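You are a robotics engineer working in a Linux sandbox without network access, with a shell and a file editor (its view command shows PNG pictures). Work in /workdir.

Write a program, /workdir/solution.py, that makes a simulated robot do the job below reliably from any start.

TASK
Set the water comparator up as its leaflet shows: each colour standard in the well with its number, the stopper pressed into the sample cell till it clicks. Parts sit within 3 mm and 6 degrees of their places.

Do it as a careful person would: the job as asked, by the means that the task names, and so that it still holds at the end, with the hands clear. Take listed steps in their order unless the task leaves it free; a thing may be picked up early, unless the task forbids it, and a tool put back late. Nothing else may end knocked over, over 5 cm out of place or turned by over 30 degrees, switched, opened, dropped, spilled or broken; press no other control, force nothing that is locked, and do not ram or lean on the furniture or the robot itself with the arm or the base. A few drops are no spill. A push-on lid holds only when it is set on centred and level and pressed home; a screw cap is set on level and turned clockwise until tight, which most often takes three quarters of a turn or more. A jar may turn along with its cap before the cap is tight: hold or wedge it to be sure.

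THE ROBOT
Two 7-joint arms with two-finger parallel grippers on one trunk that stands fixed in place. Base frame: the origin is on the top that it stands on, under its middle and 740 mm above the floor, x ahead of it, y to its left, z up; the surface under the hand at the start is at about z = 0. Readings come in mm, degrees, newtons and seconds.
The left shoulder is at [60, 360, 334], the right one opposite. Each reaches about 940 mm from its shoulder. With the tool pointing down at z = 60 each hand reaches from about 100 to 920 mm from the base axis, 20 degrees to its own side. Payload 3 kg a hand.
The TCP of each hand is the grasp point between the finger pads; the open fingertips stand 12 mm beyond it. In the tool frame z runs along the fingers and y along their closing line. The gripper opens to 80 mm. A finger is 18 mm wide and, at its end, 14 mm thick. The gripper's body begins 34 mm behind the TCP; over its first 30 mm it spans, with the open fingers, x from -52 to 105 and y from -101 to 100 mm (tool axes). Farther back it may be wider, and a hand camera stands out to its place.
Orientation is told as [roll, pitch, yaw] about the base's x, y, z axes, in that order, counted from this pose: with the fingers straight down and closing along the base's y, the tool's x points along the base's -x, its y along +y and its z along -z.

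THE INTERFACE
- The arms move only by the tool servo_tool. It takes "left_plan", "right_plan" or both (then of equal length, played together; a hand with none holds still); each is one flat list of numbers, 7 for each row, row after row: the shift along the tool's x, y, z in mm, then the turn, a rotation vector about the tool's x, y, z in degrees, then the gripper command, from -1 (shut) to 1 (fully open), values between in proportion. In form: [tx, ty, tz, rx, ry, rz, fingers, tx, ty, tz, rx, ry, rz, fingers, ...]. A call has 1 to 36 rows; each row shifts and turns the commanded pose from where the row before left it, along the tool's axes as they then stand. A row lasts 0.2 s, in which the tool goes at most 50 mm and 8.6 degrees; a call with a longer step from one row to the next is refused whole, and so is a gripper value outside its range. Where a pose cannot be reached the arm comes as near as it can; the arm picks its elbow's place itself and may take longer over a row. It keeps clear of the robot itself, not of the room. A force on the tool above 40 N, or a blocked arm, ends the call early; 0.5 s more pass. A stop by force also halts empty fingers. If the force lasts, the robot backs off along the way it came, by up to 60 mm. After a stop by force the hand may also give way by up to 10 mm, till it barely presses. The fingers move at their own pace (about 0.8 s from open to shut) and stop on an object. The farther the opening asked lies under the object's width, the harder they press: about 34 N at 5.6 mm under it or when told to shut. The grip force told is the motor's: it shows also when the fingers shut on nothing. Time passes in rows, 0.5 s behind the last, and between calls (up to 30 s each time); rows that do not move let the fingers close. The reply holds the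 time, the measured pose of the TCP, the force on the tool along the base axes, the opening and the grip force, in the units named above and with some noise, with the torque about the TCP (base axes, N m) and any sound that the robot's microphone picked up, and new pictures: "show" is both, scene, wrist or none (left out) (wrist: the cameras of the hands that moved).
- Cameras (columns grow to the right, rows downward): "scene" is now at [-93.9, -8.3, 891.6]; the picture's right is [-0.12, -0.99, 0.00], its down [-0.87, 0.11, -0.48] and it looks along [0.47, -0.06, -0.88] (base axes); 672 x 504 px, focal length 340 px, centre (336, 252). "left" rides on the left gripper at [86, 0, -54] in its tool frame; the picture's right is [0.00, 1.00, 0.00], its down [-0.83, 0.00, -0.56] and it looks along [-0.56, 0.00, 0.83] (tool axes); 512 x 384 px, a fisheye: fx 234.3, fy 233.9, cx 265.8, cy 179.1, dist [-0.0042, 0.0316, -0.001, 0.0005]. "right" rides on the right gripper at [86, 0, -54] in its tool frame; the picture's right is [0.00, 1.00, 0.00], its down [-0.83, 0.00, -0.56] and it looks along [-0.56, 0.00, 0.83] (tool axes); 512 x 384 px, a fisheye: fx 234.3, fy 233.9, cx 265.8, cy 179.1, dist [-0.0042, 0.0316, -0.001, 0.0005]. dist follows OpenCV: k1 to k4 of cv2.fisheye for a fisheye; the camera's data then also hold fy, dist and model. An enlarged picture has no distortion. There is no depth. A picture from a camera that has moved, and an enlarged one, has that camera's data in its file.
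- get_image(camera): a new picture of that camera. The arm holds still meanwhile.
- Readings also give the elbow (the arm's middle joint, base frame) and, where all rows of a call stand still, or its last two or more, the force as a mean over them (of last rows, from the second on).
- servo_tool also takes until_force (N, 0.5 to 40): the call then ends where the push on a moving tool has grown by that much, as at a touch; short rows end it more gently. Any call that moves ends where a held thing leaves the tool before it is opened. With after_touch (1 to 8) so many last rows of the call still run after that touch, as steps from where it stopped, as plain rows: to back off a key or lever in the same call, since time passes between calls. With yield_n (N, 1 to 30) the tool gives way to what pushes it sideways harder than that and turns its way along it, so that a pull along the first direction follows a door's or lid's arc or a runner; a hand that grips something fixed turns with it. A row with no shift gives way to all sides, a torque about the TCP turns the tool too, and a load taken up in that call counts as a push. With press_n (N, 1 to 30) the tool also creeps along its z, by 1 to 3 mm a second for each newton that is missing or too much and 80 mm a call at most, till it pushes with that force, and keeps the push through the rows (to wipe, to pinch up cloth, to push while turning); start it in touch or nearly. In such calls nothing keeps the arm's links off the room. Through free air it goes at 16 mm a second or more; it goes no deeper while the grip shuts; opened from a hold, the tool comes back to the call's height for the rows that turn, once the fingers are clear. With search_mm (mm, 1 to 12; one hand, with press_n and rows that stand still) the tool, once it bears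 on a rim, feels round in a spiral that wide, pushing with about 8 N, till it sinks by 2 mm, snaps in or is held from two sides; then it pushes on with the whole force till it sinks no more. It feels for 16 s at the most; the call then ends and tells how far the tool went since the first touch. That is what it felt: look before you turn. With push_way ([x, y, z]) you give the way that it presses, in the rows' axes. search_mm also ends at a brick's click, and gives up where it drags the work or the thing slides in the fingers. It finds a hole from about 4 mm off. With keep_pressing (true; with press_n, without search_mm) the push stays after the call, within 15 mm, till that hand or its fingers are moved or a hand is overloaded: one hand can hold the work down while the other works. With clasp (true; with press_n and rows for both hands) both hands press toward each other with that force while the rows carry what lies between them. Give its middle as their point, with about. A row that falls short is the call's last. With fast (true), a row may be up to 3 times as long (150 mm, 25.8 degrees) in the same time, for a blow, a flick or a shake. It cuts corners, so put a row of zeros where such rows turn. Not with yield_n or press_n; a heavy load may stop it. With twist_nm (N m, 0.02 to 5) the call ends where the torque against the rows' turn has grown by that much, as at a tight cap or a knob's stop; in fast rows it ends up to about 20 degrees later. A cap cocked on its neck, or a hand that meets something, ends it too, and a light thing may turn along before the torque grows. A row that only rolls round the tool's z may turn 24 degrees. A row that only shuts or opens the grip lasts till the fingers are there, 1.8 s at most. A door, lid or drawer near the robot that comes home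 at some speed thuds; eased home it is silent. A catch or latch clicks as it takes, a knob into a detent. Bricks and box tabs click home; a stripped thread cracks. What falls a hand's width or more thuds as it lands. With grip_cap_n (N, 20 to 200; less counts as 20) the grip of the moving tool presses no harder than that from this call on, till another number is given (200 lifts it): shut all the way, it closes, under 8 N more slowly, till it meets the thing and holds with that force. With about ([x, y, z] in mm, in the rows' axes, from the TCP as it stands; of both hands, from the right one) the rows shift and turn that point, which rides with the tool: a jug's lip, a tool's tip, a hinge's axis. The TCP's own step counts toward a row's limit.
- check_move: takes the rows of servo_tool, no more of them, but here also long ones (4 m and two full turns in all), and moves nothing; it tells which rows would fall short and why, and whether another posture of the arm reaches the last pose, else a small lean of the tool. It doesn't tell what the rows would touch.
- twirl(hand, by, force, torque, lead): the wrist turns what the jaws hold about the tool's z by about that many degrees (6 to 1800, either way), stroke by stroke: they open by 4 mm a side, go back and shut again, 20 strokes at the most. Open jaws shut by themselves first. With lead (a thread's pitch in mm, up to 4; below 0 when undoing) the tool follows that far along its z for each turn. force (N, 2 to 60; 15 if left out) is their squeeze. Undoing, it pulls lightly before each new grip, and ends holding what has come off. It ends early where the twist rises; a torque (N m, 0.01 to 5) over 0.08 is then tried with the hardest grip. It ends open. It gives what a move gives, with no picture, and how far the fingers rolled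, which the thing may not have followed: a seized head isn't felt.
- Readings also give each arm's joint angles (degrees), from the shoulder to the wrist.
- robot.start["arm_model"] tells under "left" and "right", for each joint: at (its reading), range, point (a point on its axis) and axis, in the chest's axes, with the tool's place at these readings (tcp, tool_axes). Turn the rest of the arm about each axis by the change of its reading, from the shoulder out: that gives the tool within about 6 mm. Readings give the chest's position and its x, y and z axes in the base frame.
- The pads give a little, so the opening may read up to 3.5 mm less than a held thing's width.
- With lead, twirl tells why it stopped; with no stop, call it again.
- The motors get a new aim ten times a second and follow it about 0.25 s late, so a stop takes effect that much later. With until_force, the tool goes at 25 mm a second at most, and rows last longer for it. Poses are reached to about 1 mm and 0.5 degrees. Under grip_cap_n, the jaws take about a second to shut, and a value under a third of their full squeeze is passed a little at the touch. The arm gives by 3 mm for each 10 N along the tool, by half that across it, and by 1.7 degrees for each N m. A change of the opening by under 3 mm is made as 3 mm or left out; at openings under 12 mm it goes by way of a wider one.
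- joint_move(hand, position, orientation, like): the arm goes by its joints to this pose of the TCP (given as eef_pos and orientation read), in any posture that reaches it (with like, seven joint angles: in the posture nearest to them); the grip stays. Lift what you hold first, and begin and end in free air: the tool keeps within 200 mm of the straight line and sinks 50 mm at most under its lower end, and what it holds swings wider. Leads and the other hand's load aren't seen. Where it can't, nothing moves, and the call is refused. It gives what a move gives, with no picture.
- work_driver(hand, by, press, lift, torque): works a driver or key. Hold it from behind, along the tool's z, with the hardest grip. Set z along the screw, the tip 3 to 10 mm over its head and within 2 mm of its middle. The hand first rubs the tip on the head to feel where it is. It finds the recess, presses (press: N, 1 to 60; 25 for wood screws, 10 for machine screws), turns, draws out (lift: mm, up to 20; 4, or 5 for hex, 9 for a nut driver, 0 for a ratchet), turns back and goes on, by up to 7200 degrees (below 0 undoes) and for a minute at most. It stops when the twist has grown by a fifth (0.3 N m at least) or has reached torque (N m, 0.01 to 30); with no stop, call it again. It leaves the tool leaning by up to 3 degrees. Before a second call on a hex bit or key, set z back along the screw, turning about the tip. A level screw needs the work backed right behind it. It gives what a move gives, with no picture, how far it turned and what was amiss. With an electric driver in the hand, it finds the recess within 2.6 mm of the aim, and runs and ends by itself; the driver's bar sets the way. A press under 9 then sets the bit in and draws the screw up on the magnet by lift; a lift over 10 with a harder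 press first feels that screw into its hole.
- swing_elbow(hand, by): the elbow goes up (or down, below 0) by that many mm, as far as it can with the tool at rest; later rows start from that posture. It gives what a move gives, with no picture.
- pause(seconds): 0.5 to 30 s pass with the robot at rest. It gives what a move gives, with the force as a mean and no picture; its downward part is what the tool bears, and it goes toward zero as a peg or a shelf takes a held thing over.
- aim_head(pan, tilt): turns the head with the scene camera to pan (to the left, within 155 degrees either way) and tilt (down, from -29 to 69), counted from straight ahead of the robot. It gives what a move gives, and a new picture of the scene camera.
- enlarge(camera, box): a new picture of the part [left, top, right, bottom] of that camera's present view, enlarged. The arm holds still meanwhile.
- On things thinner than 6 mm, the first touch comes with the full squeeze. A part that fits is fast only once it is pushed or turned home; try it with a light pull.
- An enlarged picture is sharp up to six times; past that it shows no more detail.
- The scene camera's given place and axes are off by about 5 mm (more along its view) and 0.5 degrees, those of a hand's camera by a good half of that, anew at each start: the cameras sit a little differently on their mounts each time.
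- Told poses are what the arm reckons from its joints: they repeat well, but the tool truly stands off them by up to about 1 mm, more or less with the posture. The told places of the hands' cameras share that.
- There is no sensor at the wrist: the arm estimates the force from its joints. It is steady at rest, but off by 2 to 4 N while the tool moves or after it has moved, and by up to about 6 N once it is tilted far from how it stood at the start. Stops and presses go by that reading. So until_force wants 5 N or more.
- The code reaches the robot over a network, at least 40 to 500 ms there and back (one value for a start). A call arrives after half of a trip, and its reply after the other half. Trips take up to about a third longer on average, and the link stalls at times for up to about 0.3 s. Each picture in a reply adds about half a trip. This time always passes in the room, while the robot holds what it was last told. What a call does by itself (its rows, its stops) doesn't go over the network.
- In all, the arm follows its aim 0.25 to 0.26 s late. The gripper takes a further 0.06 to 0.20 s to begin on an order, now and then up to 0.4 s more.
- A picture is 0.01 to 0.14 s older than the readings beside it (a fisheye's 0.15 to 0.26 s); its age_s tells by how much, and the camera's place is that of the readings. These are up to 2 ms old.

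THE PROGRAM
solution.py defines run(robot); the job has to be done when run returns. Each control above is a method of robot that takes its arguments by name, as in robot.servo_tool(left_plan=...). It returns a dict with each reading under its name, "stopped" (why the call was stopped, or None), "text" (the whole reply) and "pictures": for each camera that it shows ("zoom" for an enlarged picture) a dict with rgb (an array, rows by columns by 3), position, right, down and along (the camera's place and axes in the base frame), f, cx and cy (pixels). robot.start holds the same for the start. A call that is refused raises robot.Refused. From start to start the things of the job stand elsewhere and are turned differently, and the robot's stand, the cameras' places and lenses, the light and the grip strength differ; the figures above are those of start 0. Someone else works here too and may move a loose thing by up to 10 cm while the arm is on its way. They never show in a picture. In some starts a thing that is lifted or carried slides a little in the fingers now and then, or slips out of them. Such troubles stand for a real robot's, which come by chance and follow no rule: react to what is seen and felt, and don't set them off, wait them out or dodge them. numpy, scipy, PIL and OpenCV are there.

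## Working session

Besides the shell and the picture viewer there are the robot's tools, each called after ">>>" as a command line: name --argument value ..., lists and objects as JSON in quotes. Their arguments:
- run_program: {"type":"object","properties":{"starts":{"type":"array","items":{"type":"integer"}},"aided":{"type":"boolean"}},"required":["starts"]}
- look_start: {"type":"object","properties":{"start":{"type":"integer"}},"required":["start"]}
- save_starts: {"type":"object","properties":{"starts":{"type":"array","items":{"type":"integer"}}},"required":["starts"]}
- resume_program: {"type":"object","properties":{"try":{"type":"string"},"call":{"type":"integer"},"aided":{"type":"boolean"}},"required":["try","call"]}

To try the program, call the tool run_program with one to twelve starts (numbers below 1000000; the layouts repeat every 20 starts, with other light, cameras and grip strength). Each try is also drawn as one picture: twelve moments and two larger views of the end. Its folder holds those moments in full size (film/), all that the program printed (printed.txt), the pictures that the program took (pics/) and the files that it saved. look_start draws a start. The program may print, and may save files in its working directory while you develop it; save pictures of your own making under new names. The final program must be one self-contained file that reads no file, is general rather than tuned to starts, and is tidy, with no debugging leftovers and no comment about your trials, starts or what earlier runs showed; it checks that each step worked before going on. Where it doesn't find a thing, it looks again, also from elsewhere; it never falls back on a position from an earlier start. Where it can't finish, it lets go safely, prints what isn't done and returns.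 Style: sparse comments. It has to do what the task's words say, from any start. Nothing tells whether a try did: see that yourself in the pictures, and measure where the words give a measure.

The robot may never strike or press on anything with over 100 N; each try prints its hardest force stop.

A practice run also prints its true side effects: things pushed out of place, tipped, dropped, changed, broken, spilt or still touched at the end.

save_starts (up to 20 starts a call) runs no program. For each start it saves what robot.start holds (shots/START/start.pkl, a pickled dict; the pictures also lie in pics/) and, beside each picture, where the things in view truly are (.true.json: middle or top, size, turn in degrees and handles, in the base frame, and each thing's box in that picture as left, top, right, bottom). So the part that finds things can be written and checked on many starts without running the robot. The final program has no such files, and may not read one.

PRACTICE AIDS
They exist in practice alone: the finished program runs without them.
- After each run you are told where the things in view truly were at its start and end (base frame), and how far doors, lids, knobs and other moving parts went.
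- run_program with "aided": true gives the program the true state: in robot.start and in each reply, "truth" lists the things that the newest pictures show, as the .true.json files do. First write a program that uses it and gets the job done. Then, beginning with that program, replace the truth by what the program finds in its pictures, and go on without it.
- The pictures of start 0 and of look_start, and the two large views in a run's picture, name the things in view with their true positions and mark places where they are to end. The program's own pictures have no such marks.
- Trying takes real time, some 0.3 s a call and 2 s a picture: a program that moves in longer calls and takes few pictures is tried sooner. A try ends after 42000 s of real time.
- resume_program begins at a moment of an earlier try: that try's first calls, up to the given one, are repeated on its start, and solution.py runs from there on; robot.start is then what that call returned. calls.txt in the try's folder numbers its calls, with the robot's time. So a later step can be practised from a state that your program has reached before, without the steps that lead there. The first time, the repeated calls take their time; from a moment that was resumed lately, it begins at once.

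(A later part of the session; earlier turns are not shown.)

>>> run_program --starts '[300,301,302,303,304,305,306,307,308,309]'

```text
start 300: the program ran to its end; ended at 436 s after 175 calls; force stops 0; side effects: none; picture: runs/026_start300/film.png
truly, at the start (base frame, mm): orange colour standard middle [367.0, 247.0, 49.0], turned -90.0 degrees; yellow colour standard middle [292.0, 295.0, 49.0], turned -90.0 degrees; green colour standard middle [367.0, 199.0, 49.0], turned -90.0 degrees; teal colour standard middle [292.0, 199.0, 49.0], turned -90.0 degrees; blue colour standard middle [367.0, 295.0, 49.0], turned -90.0 degrees; purple colour standard middle [292.0, 247.0, 49.0], turned -90.0 degrees; sample cell middle [317.0, -313.0, 43.0], turned 125.0 degrees; opal screen middle [442.0, -200.0, 47.0], turned -90.0 degrees; cell stopper middle [410.0, -258.0, 22.0], turned 147.0 degrees; comparator leaflet middle [594.0, -68.0, 133.0], turned -91.0 degrees; comparator block middle [314.0, 0.0, 32.0], turned -90.0 degrees; blue parts board middle [347.0, 0.0, 18.0], turned -90.0 degrees; blue work t-shirt middle [355.0, 568.0, 44.0], its own corners (two of the hem, then the upper outer ends) [[449.0, 577.0, 5.0], [344.0, 548.0, 2.0], [435.0, 697.0, 12.0], [424.0, 508.0, 1.0]], the middle of its top edge [244.0, 600.0, 5.0], 12% lying open
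truly, at the end (base frame, mm): orange colour standard middle [304.0, 116.0, 61.0], turned -90.0 degrees; yellow colour standard middle [304.0, 79.0, 61.0], turned -90.0 degrees; green colour standard middle [304.0, 42.0, 61.0], turned -86.0 degrees; teal colour standard middle [304.0, -42.0, 61.0], turned -90.0 degrees; blue colour standard middle [304.0, -79.0, 61.0], turned -90.0 degrees; purple colour standard middle [304.0, -116.0, 61.0], turned -90.0 degrees; sample cell middle [304.0, 0.0, 55.0], turned 125.0 degrees; opal screen middle [345.0, -1.0, 59.0], turned -90.0 degrees; cell stopper middle [304.0, 0.0, 88.0], turned -18.0 degrees
the comparator is set up

start 301: the program ran to its end; ended at 354 s after 180 calls; force stops 0; side effects: none; picture: runs/026_start301/film.png
truly, at the start (base frame, mm): orange colour standard middle [367.0, 247.0, 49.0], turned -90.0 degrees; yellow colour standard middle [292.0, 295.0, 49.0], turned -90.0 degrees; green colour standard middle [367.0, 199.0, 49.0], turned -90.0 degrees; teal colour standard middle [292.0, 199.0, 49.0], turned -90.0 degrees; blue colour standard middle [367.0, 295.0, 49.0], turned -90.0 degrees; purple colour standard middle [292.0, 247.0, 49.0], turned -90.0 degrees; sample cell middle [199.0, -124.0, 31.0], turned 48.0 degrees; opal screen middle [442.0, -200.0, 47.0], turned -90.0 degrees; cell stopper middle [336.0, -309.0, 22.0], turned 38.0 degrees; comparator leaflet middle [609.0, -29.0, 133.0], turned -94.0 degrees; blue work t-shirt middle [355.0, 567.0, 44.0], its own corners (two of the hem, then the upper outer ends) [[450.0, 577.0, 5.0], [345.0, 548.0, 2.0], [435.0, 697.0, 12.0], [425.0, 508.0, 1.0]], the middle of its top edge [244.0, 600.0,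 5.0], 12% lying open; comparator block middle [314.0, 0.0, 32.0], turned -90.0 degrees; blue parts board middle [347.0, 0.0, 18.0], turned -90.0 degrees
truly, at the end (base frame, mm): orange colour standard middle [304.0, 116.0, 61.0], turned -90.0 degrees; yellow colour standard middle [304.0, 79.0, 61.0], turned -90.0 degrees; green colour standard middle [304.0, 42.0, 61.0], turned -90.0 degrees; teal colour standard middle [304.0, -42.0, 61.0], turned -90.0 degrees; blue colour standard middle [304.0, -79.0, 61.0], turned -90.0 degrees; purple colour standard middle [304.0, -116.0, 61.0], turned -90.0 degrees; sample cell middle [304.0, 0.0, 55.0], turned 47.0 degrees; opal screen middle [345.0, 0.0, 59.0], turned -90.0 degrees; cell stopper middle [304.0, 0.0, 88.0], turned 36.0 degrees
the comparator is set up

start 302: the program ran to its end; ended at 419 s after 181 calls; force stops 0; side effects: none; picture: runs/026_start302/film.png
truly, at the start (base frame, mm): orange colour standard middle [367.0, 247.0, 49.0], turned -90.0 degrees; yellow colour standard middle [292.0, 295.0, 49.0], turned -90.0 degrees; green colour standard middle [367.0, 199.0, 49.0], turned -90.0 degrees; teal colour standard middle [292.0, 199.0, 49.0], turned -90.0 degrees; blue colour standard middle [367.0, 295.0, 49.0], turned -90.0 degrees; purple colour standard middle [292.0, 247.0, 49.0], turned -90.0 degrees; sample cell middle [238.0, -127.0, 43.0], turned 50.0 degrees; opal screen middle [442.0, -200.0, 47.0], turned -90.0 degrees; cell stopper middle [395.0, -254.0, 22.0], turned 110.0 degrees; comparator leaflet middle [606.0, 10.0, 133.0], turned -92.0 degrees; blue work t-shirt middle [355.0, 567.0, 44.0], its own corners (two of the hem, then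 the upper outer ends) [[450.0, 577.0, 5.0], [345.0, 548.0, 2.0], [435.0, 697.0, 12.0], [425.0, 508.0, 1.0]], the middle of its top edge [244.0, 600.0, 5.0], 12% lying open; comparator block middle [314.0, 0.0, 32.0], turned -90.0 degrees; blue parts board middle [347.0, 0.0, 18.0], turned -90.0 degrees
truly, at the end (base frame, mm): orange colour standard middle [304.0, 116.0, 61.0], turned -89.0 degrees; yellow colour standard middle [304.0, 79.0, 61.0], turned -90.0 degrees; green colour standard middle [304.0, 42.0, 61.0], turned -91.0 degrees; teal colour standard middle [304.0, -42.0, 61.0], turned -90.0 degrees; blue colour standard middle [304.0, -79.0, 61.0], turned -90.0 degrees; purple colour standard middle [304.0, -116.0, 61.0], turned -90.0 degrees; sample cell middle [304.0, 0.0, 55.0], turned 50.0 degrees; opal screen middle [345.0, 1.0, 59.0], turned -90.0 degrees; cell stopper middle [304.0, 0.0, 88.0], turned -99.0 degrees
the comparator is set up

start 303: the program ran to its end; ended at 433 s after 196 calls; force stops 0; side effects: none; picture: runs/026_start303/film.png
truly, at the start (base frame, mm): orange colour standard middle [367.0, 197.0, 49.0], turned -90.0 degrees; yellow colour standard middle [292.0, 245.0, 49.0], turned -90.0 degrees; green colour standard middle [367.0, 149.0, 49.0], turned -90.0 degrees; teal colour standard middle [292.0, 149.0, 49.0], turned -90.0 degrees; blue colour standard middle [367.0, 245.0, 49.0], turned -90.0 degrees; purple colour standard middle [292.0, 197.0, 49.0], turned -90.0 degrees; sample cell middle [226.0, -281.0, 43.0], turned -61.0 degrees; opal screen middle [442.0, -250.0, 47.0], turned -90.0 degrees; cell stopper middle [409.0, -286.0, 22.0], turned -134.0 degrees; comparator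 leaflet middle [607.0, -106.0, 133.0], turned -92.0 degrees; comparator block middle [314.0, -50.0, 32.0], turned -90.0 degrees; blue parts board middle [347.0, -50.0, 18.0], turned -90.0 degrees; blue work t-shirt middle [355.0, 517.0, 44.0], its own corners (two of the hem, then the upper outer ends) [[450.0, 527.0, 5.0], [345.0, 498.0, 2.0], [435.0, 647.0, 12.0], [425.0, 458.0, 1.0]], the middle of its top edge [244.0, 550.0, 5.0], 12% lying open
truly, at the end (base frame, mm): orange colour standard middle [304.0, 66.0, 61.0], turned -89.0 degrees; yellow colour standard middle [304.0, 29.0, 61.0], turned -90.0 degrees; green colour standard middle [304.0, -8.0, 61.0], turned -90.0 degrees; teal colour standard middle [304.0, -92.0, 61.0], turned -90.0 degrees; blue colour standard middle [304.0, -129.0, 61.0], turned -90.0 degrees; purple colour standard middle [304.0, -166.0, 61.0], turned -90.0 degrees; sample cell middle [304.0, -50.0, 55.0], turned -60.0 degrees; opal screen middle [345.0, -50.0, 59.0], turned -90.0 degrees; cell stopper middle [304.0, -50.0, 88.0], turned 31.0 degrees
the comparator is set up

start 304: the program ran to its end; ended at 401 s after 182 calls; force stops 0; side effects: none; picture: runs/026_start304/film.png
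truly, at the start (base frame, mm): orange colour standard middle [367.0, 197.0, 49.0], turned -90.0 degrees; yellow colour standard middle [292.0, 245.0, 49.0], turned -90.0 degrees; green colour standard middle [367.0, 149.0, 49.0], turned -90.0 degrees; teal colour standard middle [292.0, 149.0, 49.0], turned -90.0 degrees; blue colour standard middle [367.0, 245.0, 49.0], turned -90.0 degrees; purple colour standard middle [292.0, 197.0, 49.0], turned -90.0 degrees; sample cell middle [285.0, -274.0, 43.0], turned 89.0 degrees; opal screen middle [442.0, -250.0, 47.0], turned -90.0 degrees; cell stopper middle [397.0, -353.0, 22.0], turned 46.0 degrees; comparator leaflet middle [619.0, -32.0, 133.0], turned -92.0 degrees; comparator block middle [314.0, -50.0, 32.0], turned -90.0 degrees; blue parts board middle [347.0, -50.0, 18.0], turned -90.0 degrees; blue work t-shirt middle [355.0, 517.0, 44.0], its own corners (two of the hem, then the upper outer ends) [[450.0, 527.0, 5.0], [345.0, 498.0, 2.0], [435.0, 647.0, 12.0], [425.0, 458.0, 1.0]], the middle of its top edge [244.0, 550.0, 5.0], 12% lying open
truly, at the end (base frame, mm): orange colour standard middle [304.0, 66.0, 61.0], turned -92.0 degrees; yellow colour standard middle [304.0, 29.0, 61.0], turned -90.0 degrees; green colour standard middle [304.0, -8.0, 61.0], turned -90.0 degrees; teal colour standard middle [304.0, -92.0, 61.0], turned -90.0 degrees; blue colour standard middle [304.0, -129.0, 61.0], turned -90.0 degrees; purple colour standard middle [304.0, -166.0, 61.0], turned -90.0 degrees; sample cell middle [304.0, -50.0, 55.0], turned 89.0 degrees; opal screen middle [345.0, -51.0, 59.0], turned -90.0 degrees; cell stopper middle [304.0, -50.0, 88.0], turned 177.0 degrees
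the comparator is set up

start 305: the program ran to its end; ended at 410 s after 191 calls; force stops 0; side effects: none; picture: runs/026_start305/film.png
truly, at the start (base frame, mm): orange colour standard middle [367.0, 297.0, 49.0], turned -90.0 degrees; yellow colour standard middle [292.0, 345.0, 49.0], turned -90.0 degrees; green colour standard middle [367.0, 249.0, 49.0], turned -90.0 degrees; teal colour standard middle [292.0, 249.0, 49.0], turned -90.0 degrees; blue colour standard middle [367.0, 345.0, 49.0], turned -90.0 degrees; purple colour standard middle [292.0, 297.0, 49.0], turned -90.0 degrees; sample cell middle [270.0, -145.0, 43.0], turned -80.0 degrees; opal screen middle [442.0, -150.0, 47.0], turned -90.0 degrees; cell stopper middle [345.0, -214.0, 22.0], turned -172.0 degrees; comparator leaflet middle [600.0, -15.0, 133.0], turned -90.0 degrees; comparator block middle [314.0, 50.0, 32.0], turned -90.0 degrees; blue work t-shirt middle [355.0, 618.0, 44.0], its own corners (two of the hem, then the upper outer ends) [[449.0, 627.0, 5.0], [344.0, 598.0, 2.0], [435.0, 747.0, 12.0], [424.0, 558.0, 1.0]], the middle of its top edge [244.0, 650.0, 5.0], 12% lying open; blue parts board middle [347.0, 50.0, 18.0], turned -90.0 degrees
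truly, at the end (base frame, mm): orange colour standard middle [304.0, 166.0, 61.0], turned -90.0 degrees; yellow colour standard middle [304.0, 129.0, 61.0], turned -90.0 degrees; green colour standard middle [304.0, 92.0, 61.0], turned -90.0 degrees; teal colour standard middle [304.0, 9.0, 61.0], turned -90.0 degrees; blue colour standard middle [304.0, -29.0, 61.0], turned -91.0 degrees; purple colour standard middle [304.0, -66.0, 61.0], turned -91.0 degrees; sample cell middle [304.0, 50.0, 55.0], turned -79.0 degrees; opal screen middle [345.0, 51.0, 59.0], turned -90.0 degrees; cell stopper middle [304.0, 50.0, 88.0], turned -171.0 degrees
the comparator is set up

start 306: the program ran to its end; ended at 754 s after 342 calls; force stops 0; side effects: none; picture: runs/026_start306/film.png
truly, at the start (base frame, mm): orange colour standard middle [317.0, 147.0, 49.0], turned -90.0 degrees; yellow colour standard middle [242.0, 195.0, 49.0], turned -90.0 degrees; green colour standard middle [317.0, 99.0, 49.0], turned -90.0 degrees; teal colour standard middle [242.0, 99.0, 49.0], turned -90.0 degrees; blue colour standard middle [317.0, 195.0, 49.0], turned -90.0 degrees; purple colour standard middle [242.0, 147.0, 49.0], turned -90.0 degrees; sample cell middle [265.0, -323.0, 43.0], turned -164.0 degrees; opal screen middle [392.0, -300.0, 47.0], turned -90.0 degrees; cell stopper middle [280.0, -438.0, 22.0], turned -54.0 degrees; comparator leaflet middle [568.0, -81.0, 133.0], turned -86.0 degrees; comparator block middle [264.0, -100.0, 32.0], turned -90.0 degrees; blue parts board middle [297.0, -100.0, 18.0], turned -90.0 degrees
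truly, at the end (base frame, mm): orange colour standard middle [254.0, 16.0, 61.0], turned -92.0 degrees; yellow colour standard middle [254.0, -21.0, 61.0], turned -91.0 degrees; green colour standard middle [254.0, -58.0, 61.0], turned -90.0 degrees; teal colour standard middle [254.0, -141.0, 61.0], turned -90.0 degrees; blue colour standard middle [254.0, -179.0, 61.0], turned -90.0 degrees; purple colour standard middle [254.0, -216.0, 61.0], turned -90.0 degrees; sample cell middle [254.0, -99.0, 55.0], turned -150.0 degrees; opal screen middle [295.0, -101.0, 59.0], turned -90.0 degrees; cell stopper middle [254.0, -99.0, 88.0], turned -84.0 degrees
the labels on the block are not in sight; looking again
the labels on the block are not in sight; looking again
the labels on the block are not in sight; looking again
the labels on the block are not in sight; looking again
the comparator is set up

start 307: the program ran to its end; ended at 373 s after 182 calls; force stops 0; side effects: none; picture: runs/026_start307/film.png
truly, at the start (base frame, mm): orange colour standard middle [367.0, 297.0, 49.0], turned -90.0 degrees; yellow colour standard middle [292.0, 345.0, 49.0], turned -90.0 degrees; green colour standard middle [367.0, 249.0, 49.0], turned -90.0 degrees; teal colour standard middle [292.0, 249.0, 49.0], turned -90.0 degrees; blue colour standard middle [367.0, 345.0, 49.0], turned -90.0 degrees; purple colour standard middle [292.0, 297.0, 49.0], turned -90.0 degrees; sample cell middle [259.0, -291.0, 43.0], turned 26.0 degrees; opal screen middle [442.0, -150.0, 47.0], turned -90.0 degrees; cell stopper middle [403.0, -223.0, 22.0], turned -8.0 degrees; comparator leaflet middle [602.0, 95.0, 133.0], turned -93.0 degrees; blue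 work t-shirt middle [355.0, 617.0, 44.0], its own corners (two of the hem, then the upper outer ends) [[450.0, 627.0, 5.0], [345.0, 598.0, 2.0], [435.0, 747.0, 12.0], [425.0, 558.0, 1.0]], the middle of its top edge [244.0, 650.0, 5.0], 12% lying open; blue parts board middle [347.0, 50.0, 18.0], turned -90.0 degrees
truly, at the end (base frame, mm): orange colour standard middle [304.0, 166.0, 61.0], turned -91.0 degrees; yellow colour standard middle [304.0, 129.0, 61.0], turned -90.0 degrees; green colour standard middle [304.0, 92.0, 61.0], turned -91.0 degrees; teal colour standard middle [304.0, 9.0, 61.0], turned -90.0 degrees; blue colour standard middle [304.0, -29.0, 61.0], turned -90.0 degrees; purple colour standard middle [304.0, -66.0, 61.0], turned -90.0 degrees; sample cell middle [304.0, 50.0, 55.0], turned 27.0 degrees; opal screen middle [345.0, 51.0, 59.0], turned -90.0 degrees; cell stopper middle [304.0, 50.0, 88.0], turned 127.0 degrees
the comparator is set up

start 308: the program ran to its end; ended at 358 s after 176 calls; force stops 0; side effects: none; picture: runs/026_start308/film.png
truly, at the start (base frame, mm): orange colour standard middle [367.0, 247.0, 49.0], turned -90.0 degrees; yellow colour standard middle [292.0, 295.0, 49.0], turned -90.0 degrees; green colour standard middle [367.0, 199.0, 49.0], turned -90.0 degrees; teal colour standard middle [292.0, 199.0, 49.0], turned -90.0 degrees; blue colour standard middle [367.0, 295.0, 49.0], turned -90.0 degrees; purple colour standard middle [292.0, 247.0, 49.0], turned -90.0 degrees; sample cell middle [227.0, -284.0, 43.0], turned 148.0 degrees; opal screen middle [442.0, -200.0, 47.0], turned -90.0 degrees; cell stopper middle [331.0, -337.0, 22.0], turned -146.0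 degrees; comparator leaflet middle [616.0, -35.0, 133.0], turned -88.0 degrees; comparator block middle [314.0, 0.0, 32.0], turned -90.0 degrees; blue parts board middle [347.0, 0.0, 18.0], turned -90.0 degrees; blue work t-shirt middle [355.0, 568.0, 44.0], its own corners (two of the hem, then the upper outer ends) [[449.0, 577.0, 5.0], [344.0, 548.0, 2.0], [435.0, 697.0, 12.0], [424.0, 508.0, 1.0]], the middle of its top edge [244.0, 600.0, 5.0], 12% lying open
truly, at the end (base frame, mm): orange colour standard middle [304.0, 116.0, 61.0], turned -90.0 degrees; yellow colour standard middle [304.0, 79.0, 61.0], turned -90.0 degrees; green colour standard middle [304.0, 42.0, 61.0], turned -91.0 degrees; teal colour standard middle [304.0, -42.0, 61.0], turned -90.0 degrees; blue colour standard middle [304.0, -79.0, 61.0], turned -90.0 degrees; purple colour standard middle [304.0, -116.0, 61.0], turned -91.0 degrees; sample cell middle [304.0, 0.0, 55.0], turned 149.0 degrees; opal screen middle [345.0, 0.0, 59.0], turned -90.0 degrees; cell stopper middle [304.0, 0.0, 88.0], turned -146.0 degrees
the comparator is set up

start 309: the program ran to its end; ended at 388 s after 196 calls; force stops 0; side effects: none; picture: runs/026_start309/film.png
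truly, at the start (base frame, mm): orange colour standard middle [367.0, 247.0, 49.0], turned -90.0 degrees; yellow colour standard middle [292.0, 295.0, 49.0], turned -90.0 degrees; green colour standard middle [367.0, 199.0, 49.0], turned -90.0 degrees; teal colour standard middle [292.0, 199.0, 49.0], turned -90.0 degrees; blue colour standard middle [367.0, 295.0, 49.0], turned -90.0 degrees; purple colour standard middle [292.0, 247.0, 49.0], turned -90.0 degrees; sample cell middle [282.0, -349.0, 43.0], turned -40.0 degrees; opal screen middle [442.0, -200.0, 47.0], turned -90.0 degrees; cell stopper middle [373.0, -325.0, 22.0], turned 137.0 degrees; comparator leaflet middle [598.0, -69.0, 133.0], turned -92.0 degrees; blue parts board middle [347.0, 0.0, 18.0], turned -90.0 degrees; comparator block middle [314.0, 0.0, 32.0], turned -90.0 degrees
truly, at the end (base frame, mm): orange colour standard middle [304.0, 116.0, 61.0], turned -90.0 degrees; yellow colour standard middle [304.0, 79.0, 61.0], turned -90.0 degrees; green colour standard middle [304.0, 43.0, 61.0], turned -90.0 degrees; teal colour standard middle [304.0, -42.0, 61.0], turned -90.0 degrees; blue colour standard middle [304.0, -79.0, 61.0], turned -91.0 degrees; purple colour standard middle [304.0, -116.0, 61.0], turned -90.0 degrees; sample cell middle [304.0, 0.0, 55.0], turned -41.0 degrees; opal screen middle [345.0, 0.0, 59.0], turned -90.0 degrees; cell stopper middle [304.0, 0.0, 88.0], turned 137.0 degrees
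the comparator is set up
```

```bash
cd /workdir; ls runs/026_start306 | head; ls runs/026_start306/pics | wc -l; cat runs/026_start306/printed.txt; head -60 runs/026_start306/calls.txt | cut -c1-200
```

```text
calls.txt
film
film.png
pics
printed.txt
solution.py
208
the labels on the block are not in sight; looking again
the labels on the block are not in sight; looking again
the labels on the block are not in sight; looking again
the labels on the block are not in sight; looking again
the comparator is set up
1 0.1 s get_image
2 1.1 s servo_tool
3 3.2 s servo_tool
4 5.5 s joint_move
5 7.8 s joint_move
6 10.2 s joint_move
7 10.3 s get_image
8 10.7 s get_image
9 11.7 s servo_tool
10 13.3 s servo_tool
11 15.5 s joint_move
12 17.8 s joint_move
13 20.1 s joint_move
14 20.2 s get_image
15 21.6 s aim_head
16 22.0 s enlarge
17 22.1 s enlarge
18 22.3 s enlarge
19 26.9 s joint_move
20 29.4 s joint_move
21 31.9 s joint_move
22 32.0 s check_move
23 35.0 s servo_tool
24 47.9 s check_move
25 50.8 s servo_tool
26 51.8 s servo_tool
27 55.2 s servo_tool
28 56.4 s servo_tool
29 57.6 s servo_tool
30 59.4 s servo_tool
31 63.7 s servo_tool
32 65.7 s servo_tool
33 66.8 s servo_tool
34 70.5 s servo_tool
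35 72.0 s servo_tool
36 74.3 s servo_tool
37 74.8 s check_move
38 78.2 s servo_tool
39 79.4 s servo_tool
40 82.6 s servo_tool
41 83.8 s servo_tool
42 85.0 s servo_tool
43 86.8 s servo_tool
44 92.5 s servo_tool
45 94.5 s servo_tool
46 95.5 s servo_tool
47 96.5 s servo_tool
48 101.8 s servo_tool
49 102.8 s servo_tool
50 105.0 s servo_tool
51 106.3 s servo_tool
52 109.9 s servo_tool
53 111.1 s swing_elbow
54 113.7 s joint_move
55 115.9 s joint_move
56 118.9 s joint_move
57 121.2 s joint_move
58 123.9 s joint_move
59 126.4 s joint_move
60 128.9 s joint_move
```

```bash
cd /workdir; sed -n 620,1230p solution.py
```

```text
    steps[:, :3, :3] = Rotation.from_rotvec(offsets[:, 3:], degrees=True).as_matrix()
    steps[:, :3, 3] = offsets[:, :3] + pivot - steps[:, :3, :3] @ np.asarray(pivot, float)
    return pose @ steps


def strokes(lines, step):
    """Points and tangents along straight lines."""
    points, tangents = [], []
    for a, b in np.asarray(lines, float):
        count = max(1, int(norm(b - a) / step))
        points.append(a + np.outer((np.arange(count) + 0.5) / count, b - a))
        tangents.append(np.tile(unit(b - a), (count, 1)))
    return np.vstack(points), np.vstack(tangents)


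def placed(poses, points, tangents):
    """Points and tangents, given in a thing's frame, for each of its poses."""
    axes = poses[:, :3, :3].transpose(0, 2, 1)
    return points @ axes + poses[:, None, :3, 3], tangents @ axes


# ---------------------------------------------------------------- fixtures

# Each label on the block: the middle of its ink, half its width and the ink's area.
LABELS = np.array([(-22.7, 116.1, 4, 45), (-22.9, 79.15, 4, 45), (-21.6, 41.9, 4, 32), (-23.85, 0.4, 17, 111),
                   (-22.8, -42.0, 4, 48), (-22.7, -79.1, 4, 46), (-22.95, -116.5, 8, 76)])


def find_board(view):
    """The blue board with the dark block and the pale rack on it, roughly, or None."""
    x, y = np.moveaxis(grid((-160, -380), (160, 380), 5)[..., :2], -1, 0)
    board = (abs(x) < 130) & (abs(y) < 350)
    covered = ((abs(x + 30) < 44) & (abs(y) < 137)) | ((abs(x + 15) < 58) & (abs(y - 250) < 72))
    model = (board & ~covered).astype(np.float32)
    found = [(None, 0.45 * model.size * model.var())]
    for yaw in range(-45, 46, 3):
        pose = frame((380, 0, 0), turn(yaw))
        blue = view.tint(carried(pose, grid((-460, -780), (460, 780), 5) + BOARD_TOP * UP), BOARD_BLUE)
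        _, fit, _, (v, u) = cv2.minMaxLoc(cv2.matchTemplate(blue, model, cv2.TM_CCOEFF))
        found.append((pose @ frame((5 * u - 300, 5 * v - 400, 0)), fit))
    return best(found)[0]


def fit_panel(view, guess, corners, spread, blurs):
    """Slides and turns a rectangle on the table till its edges lie on edges of the picture."""
    points, tangents = strokes(list(zip(corners, np.roll(corners, 1, 0))), 10)
    level = frame(guess[:3, 3])

    def poses(offsets):
        return nudged(level, offsets @ np.eye(6)[[0, 1, 5]]) @ inv(level) @ guess
    offset, fit = climb(lambda o, blur: view.edges(*placed(poses(o), points, tangents), blur).mean(1),
                        spread, blurs, count=400)
    return poses(offset[None])[0], fit


def fit_board(view, guess):
    corners = [(x, y, BOARD_TOP) for x, y in ((-130, -350), (-130, 350), (130, 350), (130, -350))]
    return fit_panel(view, guess, corners, (5, 6, 1.5), (5, 2, 1))[0]


def fit_slot(view, block):
    """The block's pose, set right across the slot by the long edges of its top."""
    corners = [(-32, -135, 0), (-32, 135, 0), (51.3, 135, 0), (51.3, -135, 0)]
    pose = fit_panel(view, block, corners, (1.2, 1.2, 0.5), (2, 1))[0]
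    return pose @ frame((0, carried(inv(pose), block[:3, 3])[1], 0))


def fit_leaflet(view, board):
    """The leaflet leans behind the board; its frame lies in the middle of its lower edge."""
    corners = [(0, -210, 0), (0, 210, 0), (0, 210, 303), (0, -210, 303)]
    pose, fit = best(fit_panel(view, board @ frame((170, y, 0), turn(0, 29)), corners, (20, 30, 4), (3, 1.5, 1))
                     for y in (-120, -60, 0, 60, 120))
    return pose if fit > 0.3 else None


def ink(view, points, step):
    """How far the picture at these points stands out as thin and light on dark."""
    grey = view.sample(view.layer('grey', lambda: view.rgb.astype(np.float32).mean(2)), view.pixels(points))
    size = int(7 / step) | 1
    ground = cv2.morphologyEx(grey, cv2.MORPH_OPEN, np.ones((size, size)))
    return (grey - ground) / (ground + 15)


def read_labels(view, block):
    """The labels that are in plain sight near their places: their numbers and pixels."""
    numbers, pixels = [], []
    for number, (x, y, half, area) in enumerate(LABELS):
        at = np.array([x, y, 0.0])
        for _ in range(2):
            patch = carried(block, at + grid((-7, -half - 4), (7, half + 4), 1 / 3))
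            grey = view.sample(view.rgb, view.pixels(patch)).astype(float).mean(2)
            rim = np.concatenate([grey[0], grey[-1], grey[:, 0], grey[:, -1]])
            ground = np.median(rim)
            peak = np.percentile(grey, 97) - ground + 1e-6
            weight = np.clip((grey - ground) / peak - 0.2, 0, 0.5) + 1e-9
            centre = np.average(patch, (0, 1), np.broadcast_to(weight[..., None], patch.shape))
            at = carried(inv(block), centre)
        if (view.shows(patch).all() and peak > 0.5 * ground + 8 and rim.max() - ground < 0.45 * peak
                and 0.7 < weight.sum() / 4.5 / area < 1.6):
            numbers.append(number)
            pixels.append(view.pixels(centre))
    return numbers, np.array(pixels)


def match_labels(view, guess, reach, yaws):
    """The block's pose near the guess at which the row of labels fits best."""
    plane = grid((-32, -128), (-14, 128), 1)
    model = np.any([(np.abs(plane[..., :2] - (x, y)) < (3 if half > 10 else 5, half)).all(-1)
                    for x, y, half, _ in LABELS], 0)
    found = []
    for yaw in yaws:
        pose = guess @ frame(axes=turn(yaw))
        points = carried(pose, grid((-32 - reach, -128 - reach), (-14 + reach, 128 + reach), 1))
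        seen = cv2.GaussianBlur(np.clip(ink(view, points, 1), 0, 1), (0, 0), 1.5)
        _, fit, _, (v, u) = cv2.minMaxLoc(cv2.matchTemplate(seen, model.astype(np.float32), cv2.TM_CCOEFF))
        found.append((pose @ frame((u - reach, v - reach, 0)), fit))
    return best(found)[0]


def fit_block(view, guess, reach=14, yaws=(-3, -1.5, 0, 1.5, 3)):
    """The block's pose as this camera sees it, or None."""
    block = match_labels(view, guess, reach, yaws)
    for _ in range(2):
        numbers, pixels = read_labels(view, block)
        if len(numbers) < 3:
            return None
        marks = LABELS[numbers, :3] * (1, 1, 0)

        def misses(p, start=block):
            pose = start @ frame(p[:3], turn(p[3]))
            off = (view.pixels(carried(pose, marks)) - pixels) / view.scale(pose[:3, 3])
            return np.append(off, (pose[2, 3] - guess[2, 3]) * 0.05)
        fit = least_squares(misses, np.zeros(4), loss='soft_l1', f_scale=0.3)
        block = block @ frame(fit.x[:3], turn(fit.x[3]))
    return block if np.median(np.abs(fit.fun)) < 0.5 else None


def fit_pads(view, tool, opening):
    """The camera's pose on the hand, from where it sees the finger pads, and how well they match."""
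    rim = np.array([[(8.7, 9.2, -4), (8.7, 9.2, 9)], [(8.7, 0, 10), (8.7, 8, 10)], [(-8.7, 0, -4.6), (-8.7, 0, 2)],
                    [(-8.7, 0.5, -4.6), (-8.7, 7.5, -4.6)], [(8, 8, -4.6), (-8, 8, -4.6)]])
    face = np.array([(x, y, z) for x, z in ((8.7, 7), (8.7, 2), (8.7, -3), (0, -4.6), (-5, -4.6)) for y in (1, 6)])
    rim, face = (np.vstack([(p + (0, opening / 2, 0)) * (1, side, 1) for side in (1, -1)]) for p in (rim, face))
    points, tangents = strokes(rim, 1.0)
    grey = cv2.GaussianBlur(view.rgb.astype(np.float32).mean(2), (0, 0), 1.5)
    light = grey / (grey + np.percentile(grey[view.size[1] // 2:], 60))

    def score(offsets, blur):
        poses = nudged(tool, np.hstack([-offsets, 0 * offsets]))
        dark = 1 - view.sample(light, view.pixels(placed(poses, face, face)[0])).mean(1)
        return view.edges(*placed(poses, points, tangents), blur, 40).mean(1) + dark * (blur - 0.6) / 2
    offset, _ = climb(score, (3.5, 3, 3.5), (4, 2, 1), count=300)
    tool = tool @ frame(-offset)
    return inv(tool) @ view.pose, view.edges(*placed(tool[None], points, tangents), 1).mean()


# ---------------------------------------------------------------- parts

ALWAYS, FROM_ABOVE, FROM_BELOW = (-2, 2), (0.1, 2), (-2, -0.1)


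def arc(height, radius, start, end):
    a = np.radians(np.linspace(start, end, max(3, int(radius * (end - start) / 130)) + 1))
    points = np.column_stack([radius * np.cos(a), radius * np.sin(a), np.full_like(a, height)])
    return list(zip(points, points[1:]))


def flanks(low, high, radius):
    return [[(0, y, low), (0, y, high)] for y in (-radius, radius)]


@lru_cache(None)
def outline(part):
    """Edges of a part whose x faces the camera: points, tangents and the sines of the elevations that show them."""
    if part is SCREEN:
        top, foot = ([(2, y, z) for y in (-100, 100)] for z in (70, 0))
        groups = [([top, foot], ALWAYS), (np.array([top]) * (-1, 1, 1), FROM_ABOVE)]
        tips = [[(2, y, 70), (-2, y, 70)] for y in (-100, 100)]
        groups += [(list(zip(top, foot)) * 2 + tips * 6, ALWAYS)]
    elif part is CELL:
        groups = [(flanks(0, 62, 12) + arc(62, 12, -90, 90) + arc(0, 12, -90, 90) + arc(42, 12.2, -80, 80)
                   + arc(44.5, 12.2, -80, 80) + arc(3.5, 8.7, -80, 80), ALWAYS),
                  (arc(62, 12, 90, 270) + arc(62, 9.2, 0, 360) + arc(3.5, 8.7, 100, 260), FROM_ABOVE),
                  (arc(0, 12, 90, 270), FROM_BELOW)]
    elif part is STOPPER:
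        groups = [(flanks(8, 18, 12.2) + arc(8, 12, -90, 90) + arc(19, 11.5, -90, 90), ALWAYS),
                  (arc(18.7, 11.6, 90, 270), FROM_ABOVE), (arc(0, 9, -50, 50), (-2, 0.9)),
                  (flanks(0, 8, 9.3), (-0.7, 0.5)), (arc(0, 9, 90, 270), FROM_BELOW), (arc(8, 12, 90, 270), (-2, -0.9))]
    else:
        groups = [(flanks(0, 73, 8) + [line for z in (0, 50, 61, 73.5) for line in arc(z, 8, -80, 80)], ALWAYS),
                  (arc(73.6, 7.6, 90, 270) * 2, FROM_ABOVE), (arc(0, 8, 90, 270), FROM_BELOW)]
    drawn = [(*strokes(lines, 4 if part is SCREEN else 2.5), shown) for lines, shown in groups]
    return (np.vstack([d[0] for d in drawn]), np.vstack([d[1] for d in drawn]),
            np.vstack([np.tile(d[2], (len(d[0]), 1)) for d in drawn]))


@lru_cache(None)
def paint(part):
    """Points on and beside a part whose x faces the camera, and whether each should show its colour."""
    if part is SCREEN:
        inside = [(2, y, z) for y in range(-90, 91, 20) for z in (8, 35, 62)]
        beside = [(2, y, z) for y in (-105, 105) for z in (5, 20, 35, 50)]
    elif part is CELL:
        inside = [(0, y, z) for y in (-6, 6) for z in (12, 24, 36, 52)]
        beside = [(0, y, z) for y in (-17, 17) for z in (12, 24, 36, 52)]
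    elif part is STOPPER:
        inside = [(r * c, r * s, z) for z, r in ((2, 9), (10, 11), (17, 11), (19, 5))
                  for c, s in ((0.7, -0.7), (1, 0), (0.7, 0.7))]
        beside = [(0, y, z) for y in (-15, 15) for z in (4, 10, 16)]
    else:
        inside = [(6.5, y, z) for y in (-4.5, 4.5) for z in (4, 13, 22, 30, 38, 46, 64, 67, 70, 73)]
        beside = [(0, y, z) for y in (-11, 11) for z in (10, 30, 45, 68)]
        beside += [(7.5, y, z) for y in (-3, 3) for z in (53, 58)]
    return np.array(inside + beside, float), np.arange(len(inside + beside)) < len(inside)


def facing(part, poses, eye):
    """The poses turned about the part's axis, as far as that leaves it the same, so that x faces the eye."""
    feet, axes = poses[:, :3, 3], poses[:, :3, 2]
    side = unit(np.cross(axes, eye - feet))
    if part.length:
        side = poses[:, :3, 0] * np.where((side * poses[:, :3, 0]).sum(1, keepdims=True) < 0, -1, 1)
    turned = poses.copy()
    turned[:, :3, 0], turned[:, :3, 1] = np.cross(side, axes), side
    return turned


def scorer(view, part, guess=None, solids=(), every=1):
    """A function that tells how well the picture shows the part at each of some poses, up to about 1."""
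    points, tangents, shown = (a[::every] for a in outline(part))
    spots, inside = paint(part)
    seen, lit = np.ones(len(points)), np.ones(len(spots))
    if guess is not None:
        pose = facing(part, guess[None], view.eye)[0]
        seen, lit = (view.shows(p) & unhidden(view.eye, p, solids)
                     for p in (carried(pose, points), carried(pose, spots)))

    def share(values, weights, least):
        return (values * weights).sum(-1) / np.maximum(weights.sum(-1), least)

    def score(poses, blur):
        poses = facing(part, poses, view.eye)
        lead = poses if guess is None else guess[None]
        rise = (unit(view.eye - lead[:, :3, 3] - lead[:, :3, 2] * part.height / 2) * lead[:, :3, 2]).sum(1)[:, None]
        edges = view.edges(*placed(poses, points, tangents), blur, 8 if part is CELL else 15)
        fit = share(edges, seen * ((rise > shown[:, 0]) & (rise < shown[:, 1])), 0.4 * len(points))
        if part is CELL:
            within, without = np.split(view.pallor(placed(poses, spots, spots)[0]), 2, 1)
            milky = np.clip((within - without) / 0.2, -1, 1) * np.all(np.split(lit, 2), 0)
            return 1.5 * fit - 0.25 * (1 - np.minimum(*(side.mean(1) for side in np.split(milky, 2, 1))))
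        tint = view.tint(placed(poses, spots, spots)[0], part.colour)
        coloured = share(tint, lit * inside, 0.4 * inside.sum())
        return fit * (0.5 + 0.5 * coloured) + 0.5 * coloured - 0.3 * share(tint, lit * ~inside, 1)
    return score


def fit_part(views, part, guess, ways, solids=(), pivot=None, stiffness=0.0):
    """The best pose near the guess and its score. Each way is a likely shift and turn, in base axes."""
    scores = [scorer(view, part, guess, solids) for view in views]
    pivot = frame(middle(part, guess) if pivot is None else pivot)
    ways = np.asarray(ways, float)
    loose = norm(ways[:, :3], axis=1).max() * max(view.scale(pivot[:3, 3]) for view in views)

    def poses(amounts):
        return nudged(pivot, amounts @ ways) @ inv(pivot) @ guess

    def score(amounts, blur):
        return np.mean([s(poses(amounts), blur) for s in scores], 0) - stiffness * (amounts ** 2).sum(1)
    blurs = [blur for blur in (6, 3.5) if blur < loose / 1.5] + [2, 1]
    amounts, fit = climb(score, np.ones(len(ways)), blurs, rounds=len(ways) + 2, count=60 * len(ways))
    return poses(amounts[None])[0], fit


def band_ink(view, pose):
    """The ink on an upright standard's band, for every second degree of bearing. Its number recurs after 120."""
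    pose = axis_frame(pose[:3, 3], pose[:3, 2], np.array([0.0, 1.0, 0.0]))
    x, y, _ = carried(inv(pose), view.eye)
    first = round(np.degrees(np.arctan2(y, x)) / 2) - 30
    a, z = np.meshgrid(np.radians(2 * (first + np.arange(60))), np.arange(51, 60, 0.3))
    wall = carried(pose, np.stack([8 * np.cos(a), 8 * np.sin(a), z], -1))
    grey = view.sample(view.rgb, view.pixels(wall)).min(2).astype(np.float32)
    paper = cv2.morphologyEx(grey, cv2.MORPH_CLOSE, np.ones((1, 13)))
    dark = norm((paper - grey) / (paper + 15), axis=0)
    return np.roll(unit(dark - dark.mean()), first)


def on_floor(part, pose, reach):
    """The ways in which a part that rests like this can be off."""
    ways = np.diag([reach, reach, 0, 0, 0, 0])[:2]
    if part.length or 45 < lean(pose) < 135:
        ways = np.vstack([ways, [0, 0, 0, 0, 0, reach * (0.4 if part.length else 3 if part is STOPPER else 1.5)]])
< truncated lines 292-322 >
...th = np.mean([promise(view, rest) for view in views], 0) > 0.4
        if worth.any():
            poses = np.tile(rest, (worth.sum(), 1, 1))
            poses[:, :3, 3] += places[worth]
            fits = np.concatenate([sum(score(poses[i:i + 4000], blur) for score in scores)
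                                   for i in range(0, len(poses), 4000)])
            found += [(fits[i], poses[i]) for i in np.argsort(-fits)[:40]]
    kept = []
    for _, pose in sorted(found, key=lambda f: -f[0]):
        if all(norm(middle(part, pose) - middle(part, k)) > 12 or pose[:3, 2] @ k[:3, 2] < 0.6 for k in kept):
            kept.append(pose)
            if len(kept) == count:
                break
    return kept


# ---------------------------------------------------------------- planning

@dataclass
class Plan:
    """hold is the part's pose in the hand, target its pose when it is let go."""
    arm: Arm
    part: Part
    pick: np.ndarray
    width: float
    opening: float
    hold: np.ndarray
    target: np.ndarray

    @property
    def place(self):
        return self.target @ inv(self.hold)

    @property
    def edgewise(self):
        return self.part is SCREEN and self.width == SCREEN.height

    @property
    def far_end(self):
        """The end of a long part's x that the arm doesn't hide at the target: 1 or -1."""
        return np.sign(self.target[1, 0]) * -self.arm.sign


def plate_grasps(part, pose):
    """Ways to take a plate: by its faces at the upper edge, or off its middle by the two long edges."""
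    half = frame((0, 0, part.height / 2))
    for flip in (turn(), turn(180), turn(0, 180), turn(0, 0, 180)):
        twin = pose @ half @ frame(axes=flip) @ inv(half)
        if twin[2, 2] > 0.6:
            for x in range(-75, 76, 25):
                yield abs(x) / 12, twin @ frame((x, 0, part.grip_height), DOWN), twin, 2 * part.radius
        if twin[2, 1] > 0.6:
            for x in (-88, -70, -50, 50, 70, 88):
                yield abs(x) / 30, twin @ frame((x, 4, part.height / 2), turn(0, 0, 90)), twin, part.height


def grasps(part, pose):
    """Ways to take a part: (cost, tool pose, the part's frame turned to the jaws, width between them)."""
    if part.length:
        yield from plate_grasps(part, pose)
        return
    axis, foot = pose[:3, 2], pose[:3, 3]
    bearing = np.degrees(np.arctan2(axis[1], axis[0]))
    if abs(axis[2]) > 0.98:
        yaws, pitches = np.arange(-180, 180, 15), (0, -12, 12, -25, 25, 35, 45)
    else:
        yaws, pitches = bearing + np.array([0, 180]), (0, -10, -20, -27, 10, 20, 30, 37, 44)
    if axis[2] > 0.8:
        heights = [part.grip_height]
    elif part is STOPPER:
        heights = [7.0 if axis[2] < -0.8 else 17.0]
    else:
        heights = [part.height - 12, part.height / 2, 12]
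    for yaw in yaws:
        turned = axis_frame(foot, axis, turn(yaw)[:, 1])
        for pitch in pitches:
            for rank, height in enumerate(heights):
                cost = (pitch / 20) ** 2 + 0.6 * (pitch != 0) + 2 * rank
                yield cost, tool_frame(foot + height * axis, yaw, pitch), turned, 2 * part.radius
    if abs(axis[2]) < 0.2:
        turned = axis_frame(foot, axis, turn(bearing)[:, 1])
        for yaw, pitch in product((bearing - 90, bearing + 90), (0, -15, 15, -28, 28)):
            yield 6 + (pitch / 20) ** 2, tool_frame(middle(part, pose), yaw, pitch), turned, part.height


class Planner:
    def __init__(self, arms, bench):
        self.arms, self.bench = arms, bench

    def robot_solids(self):
        return [s for arm in self.arms for s in arm.body()] + [rod(frame(), 75, 120), rod(frame(), 45, 900)]

    def room(self):
        return self.bench.ground() + self.bench.fixtures()

    def seats(self, part):
        """Targets, as (cost, pose), that seat a part; best with the hand's camera over the labels."""
        if part.length:
            return [(0, spun(self.bench.seat(part), yaw)) for yaw in (0, 180)]
        return [((yaw / 45) ** 2, spun(self.bench.seat(part), yaw)) for yaw in range(-180, 180, 15)]

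    def spots(self, part, near, tilts):
        """Targets that leave a part on a free, even stretch of the bench, leaning by one of these angles."""
        places = self.bench.places((-190, -330), (110, 330), 10)
        room = np.min([d(places + 15 * UP) for d in self.bench.obstacles(but=(part,)) + self.robot_solids()], 0)
        even = [self.bench.floor(places + 30 * turn(yaw)[:, 0]) == places[:, 2] for yaw in range(0, 360, 45)]
        costs = norm(places - near, axis=1) / 120 + np.maximum(0, 70 - room) / 12 + 2 * (places[:, 2] < BOARD_TOP)
        costs[(room < 42) | ~np.all(even, 0)] = np.inf
        targets = []
        for _ in range(4):
            spot = costs.argmin()
            if not np.isfinite(costs[spot]):
                break
            for tilt in tilts:
                cost, place = costs[spot] + abs((tilt + 45) % 90 - 45) / 8, places[spot] + 3 * UP
                targets += [(cost, shifted(resting(part, tilt, yaw), place)) for yaw in range(0, 360, 30)]
            costs[norm(places - places[spot], axis=1) < 110] = np.inf
        return targets

    def free(self, part, pose, opening, margin):
        """Whether the hand can come down to this pose."""
        solids = self.bench.obstacles(but=(part,)) + self.robot_solids()
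        return all(clearance(carried(above(pose, rise), hand_skin(round(opening))), solids) > margin
                   for rise in (0, 15, 35, 60))

    def lowered(self, pose, opening):
        """The pose, raised so that the hand stays off what the part lies on; None if the pads miss it then."""
        skin = carried(pose, hand_skin(round(opening)))
        below = self.bench.floor(skin)
        below[below > pose[2, 3]] = BOARD_TOP
        rise = max(0.0, 1.5 + (below - skin[:, 2]).max()) / np.hypot(*pose[:2, 1])
        return above(pose, rise) if rise < 9.5 else None

    def fits(self, part, place, width):
        skin = carried(place, hand_skin(round(min(width + 7, 80))))
        solids = self.bench.obstacles(but=(part, CELL) if part is STOPPER else (part,)) + self.robot_solids()
        return clearance(skin, solids) > 2 and clearance(skin, self.bench.ground()) > 1

    def options(self, arm, ways, targets, twist_cost):
        """(cost, way's number, target's number) for all pairs that the arm reaches."""
        def strains(poses, rise):
            both = [shifted(pose, up * UP) for pose in poses for up in (0, rise)]
            return arm.strain(both, self.room()).reshape(-1, 2).max(1)

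        pairs, places = [], {}
        ends = np.array([pose for _, pose in targets])
        for index, ((cost, pick, turned, _), strain) in enumerate(zip(ways, strains([w[1] for w in ways], 90))):
            if not np.isfinite(strain):
                continue
            grasp = inv(turned) @ pick
            for number, place in enumerate(ends @ grasp):
                if place[2, 2] < -0.3 and abs(place[2, 1]) < 0.3:
                    key = number, round(grasp[0, 3]), tuple(np.round(grasp[2, :3], 2))
                    places.setdefault(key, place)
                    twist = abs(wrap(heading(place) - heading(pick)))
                    extra = targets[number][0] + (place[2, 2] + 1) * 3 + twist * twist_cost
                    pairs.append((cost + strain + extra, key, index, number))
        strain = dict(zip(places, strains(places.values(), 80))) if places else {}
        return [(cost + strain[key], index, number) for cost, key, index, number in pairs if np.isfinite(strain[key])]

    def plans(self, part, pose, targets):
        """Ways to take the part and bring it to one of the targets, the easiest first."""
        ways = list(grasps(part, pose))
        twist_cost = 0.5 if part.length or (part in STANDARDS and lean(pose) < 10) else 0.008
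        options = sorted(((*option, arm) for arm in self.arms if targets
                          for option in self.options(arm, ways, targets, twist_cost)), key=lambda o: o[0])
        given = set()
        for slack, margin, sight, dearer in ((18, 6, 0.8, 8), (12, 3, 0.8, 12), (7, 1, 0.6, 1e3), (7, 1, 0.2, 1e3)):
            picks, places = {}, {}
            for cost, index, number, arm in options:
                _, pick, turned, width = ways[index]
                opening = min(width + slack, 80)
                if cost > options[0][0] + dearer:
                    break
                if index not in picks:
                    pick = self.lowered(pick, opening)
                    good = pick is not None and self.free(part, pick, opening, margin)
                    good = good and self.bench.exposed(part, pose, carried(above(pick, HOVER), CAMERA)) > sight
                    picks[index] = pick if good else None
                way = index, arm, *(targets[number][1][:2, 3] // 60), (heading(targets[number][1]) + 45) // 90
                if picks[index] is None or way in given:
                    continue
                plan = Plan(arm, part, picks[index], width, opening, inv(picks[index]) @ turned, targets[number][1])
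                key = number, tuple(np.round(plan.hold[:3, 2:], 1).ravel())
                if key not in places:
                    places[key] = self.fits(part, plan.place, width)
                if places[key]:
                    given.add(way)
                    yield plan

    def moves(self, part, pose):
        """Plans that bring a part nearer to its seat: into it, else upright, else to where it can be stood up."""
        near, upright = middle(part, pose), (0, -14, 14, -26, 26) if part is STOPPER else (0,)
        if lean(pose) < 10 or part.length:
            yield from islice(self.plans(part, pose, self.seats(part)), 12)
        if part.length:
            yield from self.plans(part, pose, [(0, shifted(resting(part, 90, yaw), MEETING)) for yaw in (0, 180)])
            return
        yield from islice(self.plans(part, pose, self.spots(part, near, upright)), 20)
        verdicts = {}

        def handy(plan):
            key = plan.target.tobytes()
            if key not in verdicts:
                verdicts[key] = lean(plan.target) > 135 or self.can_raise(part, plan.target, upright)
            return verdicts[key]
        for tilts in ((112, -112), (180,)) if lean(pose) > 135 else ((90, -90), (112, -112)):
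            spots = [spot for spot in self.spots(part, near, tilts) if norm(middle(part, spot[1]) - near) > 40]
            yield from islice(filter(handy, self.plans(part, pose, spots)), 8)

    def can_raise(self, part, pose, tilts):
        axis = unit(pose[:3, 2] * (1, 1, 0))
        centre = middle(part, pose) * (1, 1, 0)
        centre[2] = self.bench.floor(centre)[0] + part.radius
        lying = axis_frame(centre - axis * part.height / 2, axis, np.cross(UP, axis))
        return next(self.plans(part, lying, self.spots(part, centre, tilts)), None) is not None

    def drags(self, pose):
        """(shift, tool poses) for a fingertip to draw the lying screen to where it can be taken."""
        centre = middle(SCREEN, pose)
        lying = shifted(resting(SCREEN, 90, np.degrees(np.angle(pose[:2, 0] @ (1, 1j)))), centre * (1, 1, 0))
        for shift in (length * turn(yaw)[:, 0] for length in (30, 60, 100, 140) for yaw in range(0, 360, 15)):
            end = shifted(lying, shift + self.bench.floor(centre + shift)[0] * UP)
            way = np.vstack([carried(end, part_skin(SCREEN)) - share * shift for share in (0, 0.3, 0.6)])
            if clearance(way, self.bench.obstacles(but=(SCREEN,))) > -3 and next(self.moves(SCREEN, end), None):
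                tools = [tool_frame(centre + 14 * UP, yaw) for yaw in range(-180, 180, 15)]
                yield shift, [tool for tool in tools
                              if all(self.free(SCREEN, shifted(tool, share * shift), 0, 3) for share in (0, 0.5, 1))]

    def refuge(self, plan):
        """Where a held part can be put down: on a free spot, else where it came from."""
        part, held = plan.part, plan.arm.pose @ plan.hold
        if part.length:
            spots = [(0, self.bench.board @ frame((70, 0, BOARD_TOP + 3), turn(yaw))) for yaw in (-90, 90)]
        else:
            spots = self.spots(part, held[:3, 3], (0,) if lean(held) < 45 else (90, -90))
        for _, target in sorted(spots, key=lambda spot: spot[0] + angle_between(spot[1], held) / 20):
            place = target @ inv(plan.hold)
            if self.fits(part, place, plan.width) and np.isfinite(plan.arm.strain([place], self.room())[0]):
                return target
        return plan.pick @ plan.hold

    def route(self, arm, goal):
        """Up, across as low as is safe, and down."""
        start, skin = arm.pose, arm.skin()[::2]
        solids = self.bench.obstacles(but=(arm.load.part,) if arm.load else ()) + self.bench.ground()
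        for level in np.arange(min(start[2, 3], goal[2, 3]), 380, 10):
            ends = [shifted(pose, max(0, level - pose[2, 3]) * UP) for pose in (start, goal)]
            if all(clearance(carried(pose, skin), solids) > 12 for pose in [ends[0]] + arm.line(*ends, 15, 10)):
                return [pose for pose, end in zip(ends, (start, goal)) if pose[2, 3] > end[2, 3] + 0.5] + [goal]
        raise Trouble('there is no clear way for the hand')


# ---------------------------------------------------------------- looking

class Eyes:
    """Keeps the bench up to date from the three cameras."""

    def __init__(self, link, bench):
        self.link, self.bench = link, bench
        self.mounts, self.hints, self.bands, self.head_fix = {}, {}, {}, np.eye(4)

    def calibrate(self, arm):
        """Takes the camera's pose from the better of two looks at the open fingers."""
        picture = self.link('get_image', camera=arm.side)['pictures'][arm.side]
        mount, fit = fit_pads(View(picture), arm.pose, arm.opening)
        if fit > self.mounts.get(arm, (None, -1))[1]:
            self.mounts[arm] = mount, fit

    def hand(self, arm, reply=None):
        reply = reply or self.link('get_image', camera=arm.side)
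        return View(reply['pictures'][arm.side], arm.pose @ self.mounts[arm][0])

    def head(self, picture):
        return View(picture, self.head_fix @ told_pose(picture))

    def whole(self):
        return self.head(self.link('get_image', camera='scene')['pictures']['scene'])

    def enlarged(self, whole, points):
        uv = np.clip(whole.pixels(points), 0, whole.size)
        corners = [int(v) for v in (*uv.min(0), *uv.max(0))]
        return self.head(self.link('enlarge', camera='scene', box=corners)['pictures']['zoom'])

    def overview(self):
        """Finds the board, the block and the leaflet, and gives a sharp view of the bench from above."""
        for pan, tilt in ((0, 62), (35, 52), (-35, 52)):
            whole = self.head(self.link('aim_head', pan=pan, tilt=tilt)['pictures']['scene'])
            board = find_board(whole)
            if board is None:
```

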